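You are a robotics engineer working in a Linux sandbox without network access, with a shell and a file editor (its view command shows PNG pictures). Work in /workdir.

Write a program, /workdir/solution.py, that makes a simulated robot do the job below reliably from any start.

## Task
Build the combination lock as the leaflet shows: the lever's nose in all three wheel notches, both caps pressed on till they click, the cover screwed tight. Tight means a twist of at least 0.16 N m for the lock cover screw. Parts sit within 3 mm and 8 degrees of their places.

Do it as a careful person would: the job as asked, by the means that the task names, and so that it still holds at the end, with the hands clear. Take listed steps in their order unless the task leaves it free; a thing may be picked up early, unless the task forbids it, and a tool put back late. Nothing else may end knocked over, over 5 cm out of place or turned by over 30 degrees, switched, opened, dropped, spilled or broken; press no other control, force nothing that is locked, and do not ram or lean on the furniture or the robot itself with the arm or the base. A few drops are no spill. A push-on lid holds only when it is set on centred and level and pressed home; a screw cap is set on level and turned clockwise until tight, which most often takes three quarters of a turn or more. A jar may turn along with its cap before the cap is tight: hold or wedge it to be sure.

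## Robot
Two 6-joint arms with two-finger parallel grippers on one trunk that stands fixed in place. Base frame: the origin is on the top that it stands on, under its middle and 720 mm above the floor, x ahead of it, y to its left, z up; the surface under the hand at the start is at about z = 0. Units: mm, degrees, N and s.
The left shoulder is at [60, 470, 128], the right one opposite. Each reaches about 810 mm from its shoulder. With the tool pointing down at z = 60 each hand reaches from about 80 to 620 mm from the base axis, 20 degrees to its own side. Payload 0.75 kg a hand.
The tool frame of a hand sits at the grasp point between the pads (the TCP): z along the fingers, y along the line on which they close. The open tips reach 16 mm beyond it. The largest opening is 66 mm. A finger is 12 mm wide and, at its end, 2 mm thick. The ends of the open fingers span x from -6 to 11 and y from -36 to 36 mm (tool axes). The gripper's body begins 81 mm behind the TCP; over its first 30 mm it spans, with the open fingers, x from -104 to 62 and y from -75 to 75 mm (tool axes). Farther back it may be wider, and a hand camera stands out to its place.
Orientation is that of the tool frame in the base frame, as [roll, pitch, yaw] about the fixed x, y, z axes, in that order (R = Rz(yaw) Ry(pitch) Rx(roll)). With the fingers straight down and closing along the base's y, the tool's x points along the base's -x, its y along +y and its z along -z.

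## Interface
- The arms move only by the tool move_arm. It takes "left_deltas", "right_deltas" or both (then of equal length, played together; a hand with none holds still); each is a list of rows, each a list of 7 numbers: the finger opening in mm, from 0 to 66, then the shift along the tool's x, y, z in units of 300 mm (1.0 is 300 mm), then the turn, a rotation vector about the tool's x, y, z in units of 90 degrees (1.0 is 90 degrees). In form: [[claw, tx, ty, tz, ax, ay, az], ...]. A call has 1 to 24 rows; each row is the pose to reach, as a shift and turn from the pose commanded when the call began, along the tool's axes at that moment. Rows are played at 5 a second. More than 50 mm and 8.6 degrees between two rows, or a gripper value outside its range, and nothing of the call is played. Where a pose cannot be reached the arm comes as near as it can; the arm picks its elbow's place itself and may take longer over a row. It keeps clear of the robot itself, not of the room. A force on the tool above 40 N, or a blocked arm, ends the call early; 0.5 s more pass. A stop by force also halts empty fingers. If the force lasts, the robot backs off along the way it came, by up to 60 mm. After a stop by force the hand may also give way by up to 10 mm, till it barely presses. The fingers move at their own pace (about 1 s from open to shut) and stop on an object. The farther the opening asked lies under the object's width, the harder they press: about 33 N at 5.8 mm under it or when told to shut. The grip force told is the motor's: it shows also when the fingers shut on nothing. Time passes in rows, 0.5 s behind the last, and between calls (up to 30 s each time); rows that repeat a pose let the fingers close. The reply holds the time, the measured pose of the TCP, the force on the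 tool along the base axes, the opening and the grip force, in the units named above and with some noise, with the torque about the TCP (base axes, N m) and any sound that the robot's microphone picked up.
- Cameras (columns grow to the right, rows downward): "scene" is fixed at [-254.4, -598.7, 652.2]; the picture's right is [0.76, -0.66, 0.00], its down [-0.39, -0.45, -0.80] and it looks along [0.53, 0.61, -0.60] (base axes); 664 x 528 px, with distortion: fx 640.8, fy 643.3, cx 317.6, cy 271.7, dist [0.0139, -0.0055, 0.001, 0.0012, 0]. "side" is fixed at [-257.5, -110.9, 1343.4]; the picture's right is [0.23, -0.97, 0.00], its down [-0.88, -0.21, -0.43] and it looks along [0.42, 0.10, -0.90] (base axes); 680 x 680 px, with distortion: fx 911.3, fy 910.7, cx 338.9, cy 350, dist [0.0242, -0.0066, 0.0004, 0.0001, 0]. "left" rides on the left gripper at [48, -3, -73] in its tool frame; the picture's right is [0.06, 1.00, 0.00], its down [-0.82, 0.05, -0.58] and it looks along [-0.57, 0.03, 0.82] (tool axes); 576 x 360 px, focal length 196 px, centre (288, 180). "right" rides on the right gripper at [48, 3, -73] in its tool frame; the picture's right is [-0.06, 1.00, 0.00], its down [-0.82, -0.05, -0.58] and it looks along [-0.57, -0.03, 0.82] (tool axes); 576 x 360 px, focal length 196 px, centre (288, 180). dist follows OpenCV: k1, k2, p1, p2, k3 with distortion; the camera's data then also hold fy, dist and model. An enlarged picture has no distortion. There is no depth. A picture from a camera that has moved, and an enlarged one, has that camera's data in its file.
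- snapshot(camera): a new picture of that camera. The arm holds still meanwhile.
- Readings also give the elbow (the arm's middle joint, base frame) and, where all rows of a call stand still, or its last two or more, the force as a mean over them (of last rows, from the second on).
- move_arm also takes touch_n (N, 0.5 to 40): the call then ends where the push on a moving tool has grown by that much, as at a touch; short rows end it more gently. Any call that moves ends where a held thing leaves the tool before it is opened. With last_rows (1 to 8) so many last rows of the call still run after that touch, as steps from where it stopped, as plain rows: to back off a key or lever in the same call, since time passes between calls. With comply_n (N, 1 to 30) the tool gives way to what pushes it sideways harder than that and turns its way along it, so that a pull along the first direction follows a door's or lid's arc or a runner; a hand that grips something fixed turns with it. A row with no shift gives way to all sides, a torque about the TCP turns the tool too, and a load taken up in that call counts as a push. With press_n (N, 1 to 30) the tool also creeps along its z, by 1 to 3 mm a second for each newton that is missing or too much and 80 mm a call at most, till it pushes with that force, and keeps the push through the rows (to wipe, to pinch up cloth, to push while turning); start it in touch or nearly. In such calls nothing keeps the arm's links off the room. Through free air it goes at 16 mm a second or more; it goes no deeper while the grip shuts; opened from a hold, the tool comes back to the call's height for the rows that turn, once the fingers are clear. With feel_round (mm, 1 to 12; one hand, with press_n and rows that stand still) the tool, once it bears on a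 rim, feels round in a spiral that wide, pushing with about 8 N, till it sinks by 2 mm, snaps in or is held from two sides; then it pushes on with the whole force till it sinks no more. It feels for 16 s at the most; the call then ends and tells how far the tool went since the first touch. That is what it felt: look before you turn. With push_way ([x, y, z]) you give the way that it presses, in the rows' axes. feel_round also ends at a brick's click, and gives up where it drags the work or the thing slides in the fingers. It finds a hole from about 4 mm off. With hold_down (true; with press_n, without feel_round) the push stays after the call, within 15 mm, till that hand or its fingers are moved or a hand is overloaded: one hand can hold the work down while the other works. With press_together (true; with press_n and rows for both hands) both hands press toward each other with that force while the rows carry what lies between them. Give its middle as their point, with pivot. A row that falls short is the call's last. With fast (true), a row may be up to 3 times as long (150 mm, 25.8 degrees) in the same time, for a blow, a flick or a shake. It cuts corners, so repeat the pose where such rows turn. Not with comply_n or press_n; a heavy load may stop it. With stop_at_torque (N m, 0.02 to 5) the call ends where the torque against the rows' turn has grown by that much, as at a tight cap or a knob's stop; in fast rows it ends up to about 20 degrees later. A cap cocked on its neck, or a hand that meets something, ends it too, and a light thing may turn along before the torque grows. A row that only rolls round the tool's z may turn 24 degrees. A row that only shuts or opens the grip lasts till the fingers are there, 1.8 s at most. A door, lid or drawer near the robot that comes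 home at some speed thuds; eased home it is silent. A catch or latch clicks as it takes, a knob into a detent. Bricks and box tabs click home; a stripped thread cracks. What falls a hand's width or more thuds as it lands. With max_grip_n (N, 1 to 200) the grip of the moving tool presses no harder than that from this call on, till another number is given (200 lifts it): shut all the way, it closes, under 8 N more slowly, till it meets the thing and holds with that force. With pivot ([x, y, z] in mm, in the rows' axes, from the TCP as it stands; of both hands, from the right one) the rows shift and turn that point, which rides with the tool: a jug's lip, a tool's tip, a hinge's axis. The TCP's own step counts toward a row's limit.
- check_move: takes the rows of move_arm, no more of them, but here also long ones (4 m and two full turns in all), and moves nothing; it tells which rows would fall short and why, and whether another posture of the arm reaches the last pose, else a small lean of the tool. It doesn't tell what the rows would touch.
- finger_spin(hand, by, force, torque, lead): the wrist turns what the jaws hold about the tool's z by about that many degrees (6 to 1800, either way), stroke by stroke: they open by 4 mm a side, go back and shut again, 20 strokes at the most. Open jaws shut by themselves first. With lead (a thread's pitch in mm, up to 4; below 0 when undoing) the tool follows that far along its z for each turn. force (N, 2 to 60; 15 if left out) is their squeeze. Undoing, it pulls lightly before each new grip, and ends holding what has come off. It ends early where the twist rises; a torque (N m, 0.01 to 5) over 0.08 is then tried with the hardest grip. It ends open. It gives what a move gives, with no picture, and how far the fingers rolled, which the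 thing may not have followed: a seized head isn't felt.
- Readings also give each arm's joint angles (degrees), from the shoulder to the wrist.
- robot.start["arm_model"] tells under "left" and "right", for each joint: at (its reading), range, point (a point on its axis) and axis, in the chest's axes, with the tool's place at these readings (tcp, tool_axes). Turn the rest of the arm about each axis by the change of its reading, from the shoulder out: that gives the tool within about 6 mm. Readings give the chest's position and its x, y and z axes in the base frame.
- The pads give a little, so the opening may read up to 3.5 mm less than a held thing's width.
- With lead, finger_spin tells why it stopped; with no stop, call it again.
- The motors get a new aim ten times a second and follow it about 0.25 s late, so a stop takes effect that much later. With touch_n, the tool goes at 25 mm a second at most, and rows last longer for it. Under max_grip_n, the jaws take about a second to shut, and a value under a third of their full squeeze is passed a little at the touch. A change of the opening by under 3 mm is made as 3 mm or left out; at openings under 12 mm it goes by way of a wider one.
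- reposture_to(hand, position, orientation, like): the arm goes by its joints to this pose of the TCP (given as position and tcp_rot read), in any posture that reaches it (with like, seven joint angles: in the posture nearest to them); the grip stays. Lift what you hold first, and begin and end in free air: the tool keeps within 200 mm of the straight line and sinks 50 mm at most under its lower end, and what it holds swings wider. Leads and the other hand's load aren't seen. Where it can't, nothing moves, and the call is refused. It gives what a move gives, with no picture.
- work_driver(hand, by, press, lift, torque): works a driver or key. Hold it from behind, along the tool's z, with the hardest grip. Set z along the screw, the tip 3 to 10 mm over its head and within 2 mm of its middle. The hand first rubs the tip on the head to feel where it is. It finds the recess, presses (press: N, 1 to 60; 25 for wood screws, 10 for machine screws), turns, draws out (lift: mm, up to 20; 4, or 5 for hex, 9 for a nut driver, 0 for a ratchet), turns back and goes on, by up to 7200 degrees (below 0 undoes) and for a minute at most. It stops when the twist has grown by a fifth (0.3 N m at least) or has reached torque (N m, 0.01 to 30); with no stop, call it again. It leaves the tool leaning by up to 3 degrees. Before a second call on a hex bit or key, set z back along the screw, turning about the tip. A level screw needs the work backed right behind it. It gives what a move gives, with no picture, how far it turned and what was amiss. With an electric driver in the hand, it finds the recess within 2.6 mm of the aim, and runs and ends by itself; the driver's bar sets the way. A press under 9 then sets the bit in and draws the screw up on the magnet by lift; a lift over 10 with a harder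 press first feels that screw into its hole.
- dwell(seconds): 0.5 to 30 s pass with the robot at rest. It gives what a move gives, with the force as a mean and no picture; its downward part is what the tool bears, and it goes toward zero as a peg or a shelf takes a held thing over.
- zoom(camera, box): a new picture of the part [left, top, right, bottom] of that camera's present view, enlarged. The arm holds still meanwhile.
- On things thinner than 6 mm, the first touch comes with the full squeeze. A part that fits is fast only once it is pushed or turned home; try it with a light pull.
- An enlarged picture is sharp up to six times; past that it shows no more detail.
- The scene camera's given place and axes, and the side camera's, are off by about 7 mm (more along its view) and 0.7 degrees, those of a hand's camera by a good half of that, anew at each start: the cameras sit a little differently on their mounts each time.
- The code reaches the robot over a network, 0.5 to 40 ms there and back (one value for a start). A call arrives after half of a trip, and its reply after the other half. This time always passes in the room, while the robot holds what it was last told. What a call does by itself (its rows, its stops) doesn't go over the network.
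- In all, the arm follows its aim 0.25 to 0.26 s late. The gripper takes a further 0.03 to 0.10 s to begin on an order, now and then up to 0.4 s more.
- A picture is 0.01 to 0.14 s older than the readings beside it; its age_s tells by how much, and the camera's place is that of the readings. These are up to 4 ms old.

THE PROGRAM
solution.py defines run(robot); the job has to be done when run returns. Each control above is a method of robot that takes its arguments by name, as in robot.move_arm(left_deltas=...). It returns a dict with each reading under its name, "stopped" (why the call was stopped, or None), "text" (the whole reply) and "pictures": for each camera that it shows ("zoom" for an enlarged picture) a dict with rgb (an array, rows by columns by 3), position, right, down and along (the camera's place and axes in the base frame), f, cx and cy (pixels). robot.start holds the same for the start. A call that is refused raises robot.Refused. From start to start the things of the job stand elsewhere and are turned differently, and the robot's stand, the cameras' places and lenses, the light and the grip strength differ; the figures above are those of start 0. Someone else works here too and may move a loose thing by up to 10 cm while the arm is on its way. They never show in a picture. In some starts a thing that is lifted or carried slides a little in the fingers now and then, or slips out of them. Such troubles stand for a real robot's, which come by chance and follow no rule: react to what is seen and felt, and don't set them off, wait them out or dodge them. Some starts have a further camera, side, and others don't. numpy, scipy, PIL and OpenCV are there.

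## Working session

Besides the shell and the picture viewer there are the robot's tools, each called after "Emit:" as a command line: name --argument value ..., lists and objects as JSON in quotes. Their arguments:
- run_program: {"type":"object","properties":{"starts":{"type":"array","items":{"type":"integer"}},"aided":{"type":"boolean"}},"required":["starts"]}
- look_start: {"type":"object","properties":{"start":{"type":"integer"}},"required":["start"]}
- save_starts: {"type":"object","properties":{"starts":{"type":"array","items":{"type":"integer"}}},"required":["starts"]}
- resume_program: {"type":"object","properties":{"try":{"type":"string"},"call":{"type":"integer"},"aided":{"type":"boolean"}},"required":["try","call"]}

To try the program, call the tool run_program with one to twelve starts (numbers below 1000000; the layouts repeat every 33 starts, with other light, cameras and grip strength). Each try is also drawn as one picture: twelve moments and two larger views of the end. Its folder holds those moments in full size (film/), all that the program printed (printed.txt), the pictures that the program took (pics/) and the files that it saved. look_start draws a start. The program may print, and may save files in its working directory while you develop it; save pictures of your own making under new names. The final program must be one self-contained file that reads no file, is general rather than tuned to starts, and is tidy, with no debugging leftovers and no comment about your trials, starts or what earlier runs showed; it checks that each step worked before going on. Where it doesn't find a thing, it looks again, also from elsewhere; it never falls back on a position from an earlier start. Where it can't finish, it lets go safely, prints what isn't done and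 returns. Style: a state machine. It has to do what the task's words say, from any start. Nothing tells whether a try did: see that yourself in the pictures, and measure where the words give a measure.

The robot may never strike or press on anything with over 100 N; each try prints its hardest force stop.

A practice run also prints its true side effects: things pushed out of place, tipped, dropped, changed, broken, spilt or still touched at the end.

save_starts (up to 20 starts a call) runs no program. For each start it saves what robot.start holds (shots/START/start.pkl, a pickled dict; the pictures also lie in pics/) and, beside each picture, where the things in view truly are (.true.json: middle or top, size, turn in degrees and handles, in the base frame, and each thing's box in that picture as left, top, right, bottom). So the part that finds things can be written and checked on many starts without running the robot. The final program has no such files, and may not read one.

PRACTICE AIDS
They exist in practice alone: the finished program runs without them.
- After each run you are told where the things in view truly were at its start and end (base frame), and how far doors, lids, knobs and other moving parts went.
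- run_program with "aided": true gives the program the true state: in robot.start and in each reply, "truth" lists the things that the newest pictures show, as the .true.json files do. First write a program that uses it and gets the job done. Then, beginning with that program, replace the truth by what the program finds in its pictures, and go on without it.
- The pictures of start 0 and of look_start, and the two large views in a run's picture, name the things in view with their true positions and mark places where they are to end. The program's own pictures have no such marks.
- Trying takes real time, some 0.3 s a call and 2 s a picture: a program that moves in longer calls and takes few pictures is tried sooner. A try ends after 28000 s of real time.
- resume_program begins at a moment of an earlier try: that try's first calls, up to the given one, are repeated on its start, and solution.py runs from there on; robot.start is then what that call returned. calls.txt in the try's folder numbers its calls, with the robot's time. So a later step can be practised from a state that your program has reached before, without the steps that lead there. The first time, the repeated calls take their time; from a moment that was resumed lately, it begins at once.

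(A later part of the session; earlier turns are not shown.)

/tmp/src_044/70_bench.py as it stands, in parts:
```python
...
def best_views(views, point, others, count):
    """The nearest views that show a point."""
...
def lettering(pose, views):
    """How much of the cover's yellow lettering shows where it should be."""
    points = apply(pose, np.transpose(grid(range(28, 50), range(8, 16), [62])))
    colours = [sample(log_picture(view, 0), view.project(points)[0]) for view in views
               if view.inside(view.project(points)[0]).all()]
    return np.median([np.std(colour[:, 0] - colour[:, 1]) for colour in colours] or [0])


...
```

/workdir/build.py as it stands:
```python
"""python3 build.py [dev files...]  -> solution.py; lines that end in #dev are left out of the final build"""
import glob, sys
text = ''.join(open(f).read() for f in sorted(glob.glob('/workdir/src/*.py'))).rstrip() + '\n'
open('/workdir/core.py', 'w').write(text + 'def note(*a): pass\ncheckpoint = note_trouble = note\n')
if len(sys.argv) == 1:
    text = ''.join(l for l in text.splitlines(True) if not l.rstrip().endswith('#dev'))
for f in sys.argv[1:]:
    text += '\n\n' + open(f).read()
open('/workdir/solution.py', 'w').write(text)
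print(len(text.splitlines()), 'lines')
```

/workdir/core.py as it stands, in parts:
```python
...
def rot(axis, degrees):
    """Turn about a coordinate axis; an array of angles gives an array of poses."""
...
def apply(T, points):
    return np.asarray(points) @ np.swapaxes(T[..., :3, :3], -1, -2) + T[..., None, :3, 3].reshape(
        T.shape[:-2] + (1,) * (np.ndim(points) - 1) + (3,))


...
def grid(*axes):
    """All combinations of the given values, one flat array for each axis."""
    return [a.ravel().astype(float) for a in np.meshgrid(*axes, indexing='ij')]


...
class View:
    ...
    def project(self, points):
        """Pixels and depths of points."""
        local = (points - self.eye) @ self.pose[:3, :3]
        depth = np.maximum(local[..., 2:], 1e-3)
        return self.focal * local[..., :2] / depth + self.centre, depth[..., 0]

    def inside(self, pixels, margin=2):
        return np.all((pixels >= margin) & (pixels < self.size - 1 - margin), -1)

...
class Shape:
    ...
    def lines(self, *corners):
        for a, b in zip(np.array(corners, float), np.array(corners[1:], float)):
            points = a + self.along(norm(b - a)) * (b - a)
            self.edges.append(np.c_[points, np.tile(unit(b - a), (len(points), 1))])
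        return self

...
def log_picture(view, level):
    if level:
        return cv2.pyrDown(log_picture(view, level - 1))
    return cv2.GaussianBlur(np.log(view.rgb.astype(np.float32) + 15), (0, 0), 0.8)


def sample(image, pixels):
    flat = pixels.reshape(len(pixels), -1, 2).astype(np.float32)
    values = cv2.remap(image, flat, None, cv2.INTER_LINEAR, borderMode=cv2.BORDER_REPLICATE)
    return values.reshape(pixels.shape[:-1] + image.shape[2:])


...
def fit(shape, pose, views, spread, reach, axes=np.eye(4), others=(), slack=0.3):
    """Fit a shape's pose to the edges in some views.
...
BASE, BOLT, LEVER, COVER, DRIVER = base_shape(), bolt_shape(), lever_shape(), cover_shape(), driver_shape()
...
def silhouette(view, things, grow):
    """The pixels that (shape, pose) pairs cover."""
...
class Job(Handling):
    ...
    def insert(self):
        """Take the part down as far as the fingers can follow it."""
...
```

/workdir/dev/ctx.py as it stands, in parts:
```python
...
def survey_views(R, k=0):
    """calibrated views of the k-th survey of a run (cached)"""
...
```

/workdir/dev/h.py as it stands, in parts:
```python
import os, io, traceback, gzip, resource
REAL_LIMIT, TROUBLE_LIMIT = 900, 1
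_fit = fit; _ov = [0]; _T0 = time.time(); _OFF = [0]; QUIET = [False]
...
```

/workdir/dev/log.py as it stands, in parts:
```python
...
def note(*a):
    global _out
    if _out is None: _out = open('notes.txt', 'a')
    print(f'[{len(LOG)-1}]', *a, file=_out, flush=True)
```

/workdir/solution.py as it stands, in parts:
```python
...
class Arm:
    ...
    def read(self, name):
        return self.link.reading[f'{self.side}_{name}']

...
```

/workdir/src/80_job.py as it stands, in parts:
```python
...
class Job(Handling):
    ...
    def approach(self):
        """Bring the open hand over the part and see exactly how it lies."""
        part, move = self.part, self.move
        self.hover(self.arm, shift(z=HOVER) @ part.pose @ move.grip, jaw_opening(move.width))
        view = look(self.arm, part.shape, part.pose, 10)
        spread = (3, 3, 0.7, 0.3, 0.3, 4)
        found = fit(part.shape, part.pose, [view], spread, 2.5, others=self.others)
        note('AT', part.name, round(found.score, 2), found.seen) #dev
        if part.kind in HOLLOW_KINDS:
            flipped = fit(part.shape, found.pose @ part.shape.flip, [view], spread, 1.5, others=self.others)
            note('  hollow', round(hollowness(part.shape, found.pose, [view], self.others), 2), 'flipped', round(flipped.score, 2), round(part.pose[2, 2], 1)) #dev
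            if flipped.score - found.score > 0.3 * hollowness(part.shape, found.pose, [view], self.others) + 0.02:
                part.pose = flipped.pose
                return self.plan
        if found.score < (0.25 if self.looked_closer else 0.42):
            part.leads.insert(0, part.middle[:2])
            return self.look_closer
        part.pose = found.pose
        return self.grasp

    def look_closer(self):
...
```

```bash
cd /workdir; cat dev/ctx.py; sed -n '34,47p' src/50_parts.py; grep -n "def sample" -A8 src/*.py; grep -n "def log_picture" -B1 -A10 src/*.py; grep -n "class View" -A50 src/30_camera.py | grep -n -E "def |self\.[a-z]+ =" ; ls -d runs/04[23]_*
```

```text
"""replay context of a dev run: R = Run('028_start3'); R.job(call), R.view(job, call), R.lines(regex)"""
from dev.off import *
import core, gzip, re
class _U(pickle.Unpickler):
    def persistent_load(s, k): return vars(core).get(k)
    def find_class(s, m, n): return getattr(core, n) if not m.startswith(('numpy', 'collections', 'builtins')) else super().find_class(m, n)
class Run:
    def __init__(s, run):
        s.d = d = '/workdir/runs/' + run; s.L = L = pickle.load(open(d + '/log.pkl', 'rb'))
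        fs = sorted((f for f in glob.glob(d + '/pics/*.png') if '/000_' not in f), key=lambda f: int(os.path.basename(f).split('_')[0]))
        s.files = dict(zip([i for i, l in enumerate(L) if l[0] in ('snapshot', 'zoom')], fs))
        s.states = sorted(int(f.split('_')[-1][:-4]) for f in glob.glob(d + '/state_*.pkl'))
        s.notes = [(int(l[1:l.index(']')]), l[l.index(']') + 1:].strip()) for l in open(d + '/notes.txt') if re.match(r'\[\d+\]', l)]
    def lines(s, pat): return [(n, l) for n, l in s.notes if re.search(pat, l)]
    def job(s, call):
        n = max(k for k in s.states if k <= call)
        with gzip.open(f'{s.d}/state_{n}.pkl') as f: job = _U(f).load()[0]
        for a in job.arms:
            if not hasattr(a, 'stand'): a.stand = shift(*a.shoulder)
        job.link.reading = s.reading(call); return job
    def reading(s, call): return next(r for n, kw, r in s.L[call::-1] if 'left_position' in r)
    def view(s, job, call):
        n, kw, r = s.L[call]; job.link.reading = s.reading(call)
        p = dict(list(r['pictures'].values())[0]); p['rgb'] = cv2.imread(s.files[call])[..., ::-1].copy()
        return View(job.arms[kw['camera'] == 'right'], p)
def overlay(v, things, others=()):
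    im = np.clip(v.rgb[..., ::-1] * min(2., 110 / np.median(v.rgb)), 0, 255).astype('uint8').copy()
    for shape, pose in things:
        for p in seen_edges(shape, pose, v, others)[1]: cv2.circle(im, tuple((p * 16).astype(int)), 10, (0, 255, 0), -1, cv2.LINE_AA, 4)
    return im
def survey_views(R, k=0):
    """calibrated views of the k-th survey of a run (cached)"""
    ends = [n for n, l in R.notes if l.startswith('CAL')]; begins = [n for n, l in R.notes if l.startswith('== survey')]
    end = ends[k]; begin = max(b for b in begins if b < end)
    job = R.job(min(s for s in R.states if s >= end)) if any(s >= end for s in R.states) else R.job(end)
    path = f'/tmp/sv_{os.path.basename(R.d)}_{k}.pkl'; calls = [i for i in range(begin, end + 1) if R.L[i][0] == 'zoom']
    if k and R.L[begin][0] == 'zoom': calls = calls[1:]
    if os.path.exists(path):
        arms, cors = pickle.load(open(path, 'rb'))
        for a, d in zip(job.arms, arms): a.offset, a.mount, a.stand = d
        views = [R.view(job, i) for i in calls]
        for v, c in zip(views, cors): v.correction = c; v.update()
    else:
        for a in job.arms: a.mount = a.told_mount
        views = [R.view(job, i) for i in calls]; calibrate(job.arms, views)
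        pickle.dump(([(a.offset, a.mount, a.stand) for a in job.arms], [v.correction for v in views]), open(path, 'wb'))
    return job, views
def cover_shape():
    shape = Shape(3.0).box((-69, 69), (-46, 46), (0, 62), 2).lathe((14.1, 62), (14.1, 78)).ring(3.5, 78)
    for x, y in PILLARS:
        shape.ring(3.4, 62, (x - 22, y))
    return shape


def driver_shape():
    """The screwdriver, standing on its tip."""
    shape = Shape(2.0).lathe((0.8, 0), (2.3, 5), (2.3, 99.5), smooth=True).ring(2.3, 12.7).ring(2.3, 99.5)
    shape.lathe((8.5, 99.5), (12.7, 102.5), (13.7, 107.5), (12.6, 118.5), (12.9, 124.3), smooth=True).ring(12.9, 124.3)
    handle = (12.9, 124.3), (16, 142.5), (16.4, 162.5), (16.9, 185.2), (16.3, 192.5), (14.7, 198.7), (4, 202.2)
    return shape.lathe(*handle, smooth=True).ring(16.9, 185.2)

src/40_shape.py:155:def sample(image, pixels):
src/40_shape.py-156-    flat = pixels.reshape(len(pixels), -1, 2).astype(np.float32)
src/40_shape.py-157-    values = cv2.remap(image, flat, None, cv2.INTER_LINEAR, borderMode=cv2.BORDER_REPLICATE)
src/40_shape.py-158-    return values.reshape(pixels.shape[:-1] + image.shape[2:])
src/40_shape.py-159-
src/40_shape.py-160-
src/40_shape.py-161-def edge_strength(across, along):
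src/40_shape.py-162-    """0 to 1, from the changes of log colour across and along an expected edge."""
src/40_shape.py-163-    contrast = np.maximum(np.sqrt(np.maximum((across ** 2).sum(-1) - 3 * (along ** 2).sum(-1), 0)) - 0.015, 0)
src/40_shape.py-148-@lru_cache(maxsize=12)
src/40_shape.py:149:def log_picture(view, level):
src/40_shape.py-150-    if level:
src/40_shape.py-151-        return cv2.pyrDown(log_picture(view, level - 1))
src/40_shape.py-152-    return cv2.GaussianBlur(np.log(view.rgb.astype(np.float32) + 15), (0, 0), 0.8)
src/40_shape.py-153-
src/40_shape.py-154-
src/40_shape.py-155-def sample(image, pixels):
src/40_shape.py-156-    flat = pixels.reshape(len(pixels), -1, 2).astype(np.float32)
src/40_shape.py-157-    values = cv2.remap(image, flat, None, cv2.INTER_LINEAR, borderMode=cv2.BORDER_REPLICATE)
src/40_shape.py-158-    return values.reshape(pixels.shape[:-1] + image.shape[2:])
src/40_shape.py-159-
4:6-    def __init__(self, arm, picture):
5:7-        self.arm, self.rgb = arm, np.asarray(picture['rgb'], np.uint8)
6:8-        self.focal = float(picture['f'])
7:9-        self.centre = np.array([picture['cx'], picture['cy']]) - 0.5
8:10-        self.size = np.array(self.rgb.shape[1::-1])
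10:12-        self.gap = arm.read('grip_width')
11:13-        self.correction = np.eye(4)
14:16-    def update(self):
15:17-        self.pose = self.arm.forward(self.told_joints + self.arm.offset) @ self.arm.mount @ self.correction
16:18-        self.tool = self.pose @ inv(self.arm.mount)
17:19-        self.eye = self.pose[:3, 3]
20:22-    def fingers(self):
23:25-    def project(self, points):
29:31-    def inside(self, pixels, margin=2):
32:34-    def on_plane(self, pixel, height):
36:38-    def homography(self, corner, cell, height):
43:45-    def from_above(self, image, corner, cell, shape, height):
49:51-def take_view(arm, points):
runs/042_start33
runs/042_start35
runs/042_start39
runs/042_start40
runs/042_start43
runs/042_start44
runs/042_start58
runs/042_start71
runs/042_start80
runs/042_start82
runs/042_start86
runs/042_start89
runs/043_start104
runs/043_start113
runs/043_start115
runs/043_start119
runs/043_start67
runs/043_start68
runs/043_start69
runs/043_start74
runs/043_start76
runs/043_start77
runs/043_start88
runs/043_start91
```

```bash
cd /workdir && ls /tmp/sv_* 2>/dev/null | wc -l; cat > dev/t_let.py <<'EOF'
import sys; sys.path.insert(0,'/workdir')
from dev.ctx import *
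def vals(pose, views):
    points = apply(pose, np.transpose(grid(range(28, 50), range(8, 16), [62])))
    out=[]
    for view in views:
        px=view.project(points)[0]
        shown = view.inside(px) & (sample(1 - silhouette(view, [view.fingers], 10), px) > 0)
        c=sample(log_picture(view,0),px)[shown]
        out.append((round(float(shown.mean()),1), round(float(np.std(c[:,0]-c[:,1])),3) if shown.any() else None))
    return out
for d in sorted(glob.glob('/workdir/runs/04[23]_*')):
    R=Run(os.path.basename(d))
    for n,l in R.lines('^AT cover'):
        try:
            job=R.job(n); v=R.view(job,n); pose=job.part.pose if job.part is not None and job.part.kind is cover else [p for p in job.bench.parts if p.kind is cover][0].pose
            pose=fit(COVER,pose,[v],(3,3,.7,.3,.3,4),2.5).pose
            print(os.path.basename(d),n,l,vals(pose,[v]),vals(pose@rot(Z,180),[v]),flush=True)
        except Exception as e: print(d,n,repr(e))
EOF
timeout 200 ./py -W ignore dev/t_let.py; ls /tmp/sv_* | head -30
```

```text
11
042_start33 369 AT cover 0.56 197 [(0.0, 0.01)] [(1.0, 0.009)]
042_start35 399 AT cover 0.09 186 [(1.0, 0.018)] [(1.0, 0.013)]
042_start35 412 AT cover 0.64 198 [(1.0, 0.088)] [(1.0, 0.009)]
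042_start39 401 AT cover 0.58 210 [(0.2, 0.094)] [(1.0, 0.011)]
042_start40 403 AT cover 0.54 212 [(0.0, None)] [(1.0, 0.007)]
042_start43 539 AT cover 0.68 209 [(1.0, 0.085)] [(1.0, 0.011)]
042_start44 583 AT cover 0.62 196 [(0.0, 0.02)] [(1.0, 0.008)]
042_start44 696 AT cover 0.61 215 [(1.0, 0.088)] [(1.0, 0.009)]
042_start58 468 AT cover 0.57 208 [(1.0, 0.086)] [(1.0, 0.007)]
042_start71 375 AT cover 0.58 217 [(0.0, 0.0)] [(1.0, 0.012)]
042_start80 565 AT cover 0.57 215 [(0.1, 0.084)] [(1.0, 0.008)]
042_start82 507 AT cover 0.63 225 [(0.8, 0.096)] [(1.0, 0.012)]
042_start86 668 AT cover 0.59 215 [(0.0, None)] [(1.0, 0.006)]
042_start89 449 AT cover 0.57 200 [(1.0, 0.087)] [(1.0, 0.009)]
043_start104 512 AT cover 0.56 219 [(0.0, None)] [(1.0, 0.01)]
043_start113 497 AT cover 0.58 213 [(0.1, 0.096)] [(1.0, 0.013)]
043_start115 523 AT cover 0.61 195 [(1.0, 0.105)] [(1.0, 0.011)]
043_start119 783 AT cover 0.58 225 [(0.0, 0.085)] [(1.0, 0.013)]
043_start67 459 AT cover 0.61 223 [(0.0, 0.0)] [(1.0, 0.008)]
043_start68 519 AT cover 0.63 211 [(1.0, 0.082)] [(1.0, 0.008)]
043_start69 472 AT cover 0.63 196 [(0.0, None)] [(1.0, 0.008)]
043_start74 417 AT cover 0.6 219 [(0.3, 0.062)] [(1.0, 0.009)]
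043_start76 397 AT cover 0.65 211 [(1.0, 0.084)] [(1.0, 0.01)]
043_start77 426 AT cover 0.61 196 [(0.0, 0.0)] [(1.0, 0.009)]
043_start88 396 AT cover 0.61 214 [(0.1, 0.09)] [(1.0, 0.007)]
043_start91 388 AT cover 0.59 211 [(1.0, 0.087)] [(1.0, 0.007)]
/tmp/sv_031_start28_0.pkl
/tmp/sv_033_start38_1.pkl
/tmp/sv_033_start38_2.pkl
/tmp/sv_033_start38_3.pkl
/tmp/sv_033_start49_0.pkl
/tmp/sv_033_start49_1.pkl
/tmp/sv_033_start49_2.pkl
/tmp/sv_033_start49_3.pkl
/tmp/sv_033_start53_2.pkl
/tmp/sv_033_start53_3.pkl
/tmp/sv_033_start56_3.pkl
```

```bash
cd /workdir && cat > /tmp/e2.py <<'EOF'
import sys; sys.path.insert(0,'/workdir')
from dev.ed import sub
sub('src/70_bench.py',
('''    """How much of the cover's yellow lettering shows where it should be."""
    points = apply(pose, np.transpose(grid(range(28, 50), range(8, 16), [62])))
    colours = [sample(log_picture(view, 0), view.project(points)[0]) for view in views
               if view.inside(view.project(points)[0]).all()]
    return np.median([np.std(colour[:, 0] - colour[:, 1]) for colour in colours] or [0])
''','''    """Above zero if the cover's yellow lettering shows where it should be, below zero if it is plain there."""
    points, votes = apply(pose, np.transpose(grid(range(28, 50), range(8, 16), [62]))), [0.0]
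    for view in views:
        pixels = view.project(points)[0]
        shown = view.inside(pixels) & (sample(silhouette(view, [view.fingers], 10), pixels) == 0)
        if shown.mean() > 0.5:
            red, green, _ = sample(log_picture(view, 0), pixels[shown]).T
            votes.append(min(np.std(red - green), 0.05) - 0.03)
    return sum(votes)
'''))
sub('src/80_job.py',
('''        part.pose = found.pose
        return self.grasp
''','''        part.pose, turned = found.pose, found.pose @ rot(Z, 180)
        if part.kind is cover and lettering(turned, [view]) > lettering(found.pose, [view]) + 0.015:
            note('COVER TURNED') #dev
            part.pose = turned
            return self.plan
        return self.grasp
'''))
EOF
python3 /tmp/e2.py; sed -i 's/^REAL_LIMIT, TROUBLE_LIMIT = 900, 1/REAL_LIMIT, TROUBLE_LIMIT = 4200, 6/; s#^RESUME, FIRST = .*#RESUME = FIRST = None#; /job.troubles.append("stop")/d' dev/h.py; python3 build.py dev/log.py dev/h.py
cat > dev/t_let2.py <<'EOF'
import sys; sys.path.insert(0,'/workdir')
from dev.ctx import *
def stds(pose, views):
    points = apply(pose, np.transpose(grid(range(28, 50), range(8, 16), [62]))); out=[]
    for view in views:
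        px=view.project(points)[0]
        shown = view.inside(px) & (sample(silhouette(view, [view.fingers], 10), px) == 0)
        if shown.mean()>.5:
            c=sample(log_picture(view,0),px[shown]); out.append(int(1000*np.std(c[:,0]-c[:,1])))
    return out
for name in sys.argv[1:]:
    R=Run(name)
    job,views=survey_views(R,0)
    part=[p for p in job.bench.parts if p.kind is cover][0]
    vs=best_views(views,part.middle+(0,0,2),[],7); pose=part.pose; t=pose@rot(Z,180)
    print(name,round(lettering(pose,vs),3),round(lettering(t,vs),3),stds(pose,vs),stds(t,vs),flush=True)
    for n,l in R.lines('^AT cover'):
        job=R.job(n); v=R.view(job,n); pose=[p for p in job.bench.parts if p.kind is cover][0].pose
        pose=fit(COVER,pose,[v],(3,3,.7,.3,.3,4),2.5).pose
        print('    approach',l,round(lettering(pose,[v]),3),round(lettering(pose@rot(Z,180),[v]),3),flush=True)
EOF
(timeout 170 ./py -W ignore dev/t_let2.py 043_start67 043_start68 043_start69 043_start74 043_start76 043_start77 043_start88 > /tmp/a.txt 2>&1 &  timeout 170 ./py -W ignore dev/t_let2.py 043_start91 043_start104 043_start113 043_start115 043_start119 042_start35 042_start44 > /tmp/b.txt 2>&1; wait); cat /tmp/a.txt /tmp/b.txt
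```

```text
2425 lines
043_start67 0.12 -0.054 [112, 104, 61, 62, 91, 61] [6, 5, 5, 126]
    approach AT cover 0.61 223 0.0 -0.022
043_start68 0.12 -0.094 [100, 77, 100, 78, 71, 63] [5, 6, 7, 6]
    approach AT cover 0.63 211 0.02 -0.022
043_start69 0.08 -0.072 [94, 75, 76, 70] [8, 7, 7, 4, 124]
    approach AT cover 0.63 196 0.0 -0.022
043_start74 0.12 -0.07 [110, 102, 98, 82, 57, 66] [8, 8, 7, 160, 6]
    approach AT cover 0.6 219 0.0 -0.021
043_start76 0.095 -0.092 [117, 124, 117, 88, 24, 85] [6, 7, 8, 5]
    approach AT cover 0.65 211 0.02 -0.02
043_start77 0.077 -0.111 [107, 100, 76, 47] [8, 6, 7, 8, 7]
    approach AT cover 0.61 196 0.0 -0.021
043_start88 0.08 -0.088 [103, 97, 114, 58] [9, 6, 7, 7]
    approach AT cover 0.61 214 0.0 -0.023
043_start91 0.12 -0.094 [115, 105, 76, 69, 72, 83] [8, 6, 5, 9, 127, 6]
    approach AT cover 0.59 211 0.02 -0.023
043_start104 0.1 -0.076 [83, 84, 89, 59, 62] [12, 10, 8, 12]
    approach AT cover 0.56 219 0.0 -0.02
043_start113 0.06 -0.123 [96, 82, 70] [9, 10, 9, 9, 8, 9]
    approach AT cover 0.58 213 0.0 -0.017
043_start115 0.04 -0.077 [111, 86] [11, 10, 11, 10]
    approach AT cover 0.61 195 0.02 -0.019
043_start119 0.1 -0.069 [114, 110, 100, 87, 93] [14, 13, 12, 10]
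    approach AT cover 0.58 225 0.0 -0.017
042_start35 0.08 -0.087 [124, 111, 113, 81] [9, 7, 9, 7]
    approach AT cover 0.09 186 -0.012 -0.017
    approach AT cover 0.64 198 0.02 -0.021
042_start44 0.061 -0.124 [115, 107, 77, 31] [4, 5, 4, 5, 5]
    approach AT cover 0.62 196 0.0 -0.022
    approach AT cover 0.61 215 0.02 -0.021
```

```bash
cd /workdir && python3 build.py && python3 dev/lint.py; grep -c -E "note\(|#dev|checkpoint|open\(" solution.py; awk 'length>120' solution.py | wc -l; python3 -c "import ast;ast.parse(open('solution.py').read());print('ok')"; diff /tmp/final_044.py solution.py; cp solution.py /tmp/final_048.py; rm -rf /tmp/src_048; cp -r src /tmp/src_048
```

```text
2315 lines
unused ['_']
undocumented ['finger_shape', 'base_shape', 'run']
dev words []
0
0
ok
166,167c166,167
<     def inverse(self, T):
<         """Joints for tool poses, elbow up; NaN where out of reach."""
---
>     def inverse(self, T, stretch=1.0):
>         """Joints for tool poses, elbow up; NaN where out of reach, unless a `stretch` under 1 keeps the elbow bent."""
172c172
<         cosine = (UPPER_ARM ** 2 + span ** 2 - FOREARM ** 2) / (2 * UPPER_ARM * span)
---
>         cosine = np.minimum((UPPER_ARM ** 2 + span ** 2 - FOREARM ** 2) / (2 * UPPER_ARM * span), stretch)
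195c195
<         return self.inverse(self.stand @ shift(*-self.shoulder) @ T)
---
>         return self.inverse(self.stand @ shift(*-self.shoulder) @ T, stretch=0.999)
1325,1329c1325,1333
<     """How much of the cover's yellow lettering shows where it should be."""
<     points = apply(pose, np.transpose(grid(range(28, 50), range(8, 16), [62])))
<     colours = [sample(log_picture(view, 0), view.project(points)[0]) for view in views
<                if view.inside(view.project(points)[0]).all()]
<     return np.median([np.std(colour[:, 0] - colour[:, 1]) for colour in colours] or [0])
---
>     """Above zero if the cover's yellow lettering shows where it should be, below zero if it is plain there."""
>     points, votes = apply(pose, np.transpose(grid(range(28, 50), range(8, 16), [62]))), [0.0]
>     for view in views:
>         pixels = view.project(points)[0]
>         shown = view.inside(pixels) & (sample(silhouette(view, [view.fingers], 10), pixels) == 0)
>         if shown.mean() > 0.5:
>             red, green, _ = sample(log_picture(view, 0), pixels[shown]).T
>             votes.append(min(np.std(red - green), 0.05) - 0.03)
>     return sum(votes)
2008c2012,2015
<         part.pose = found.pose
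---
>         part.pose, turned = found.pose, found.pose @ rot(Z, 180)
>         if part.kind is cover and lettering(turned, [view]) > lettering(found.pose, [view]) + 0.015:
>             part.pose = turned
>             return self.plan
```

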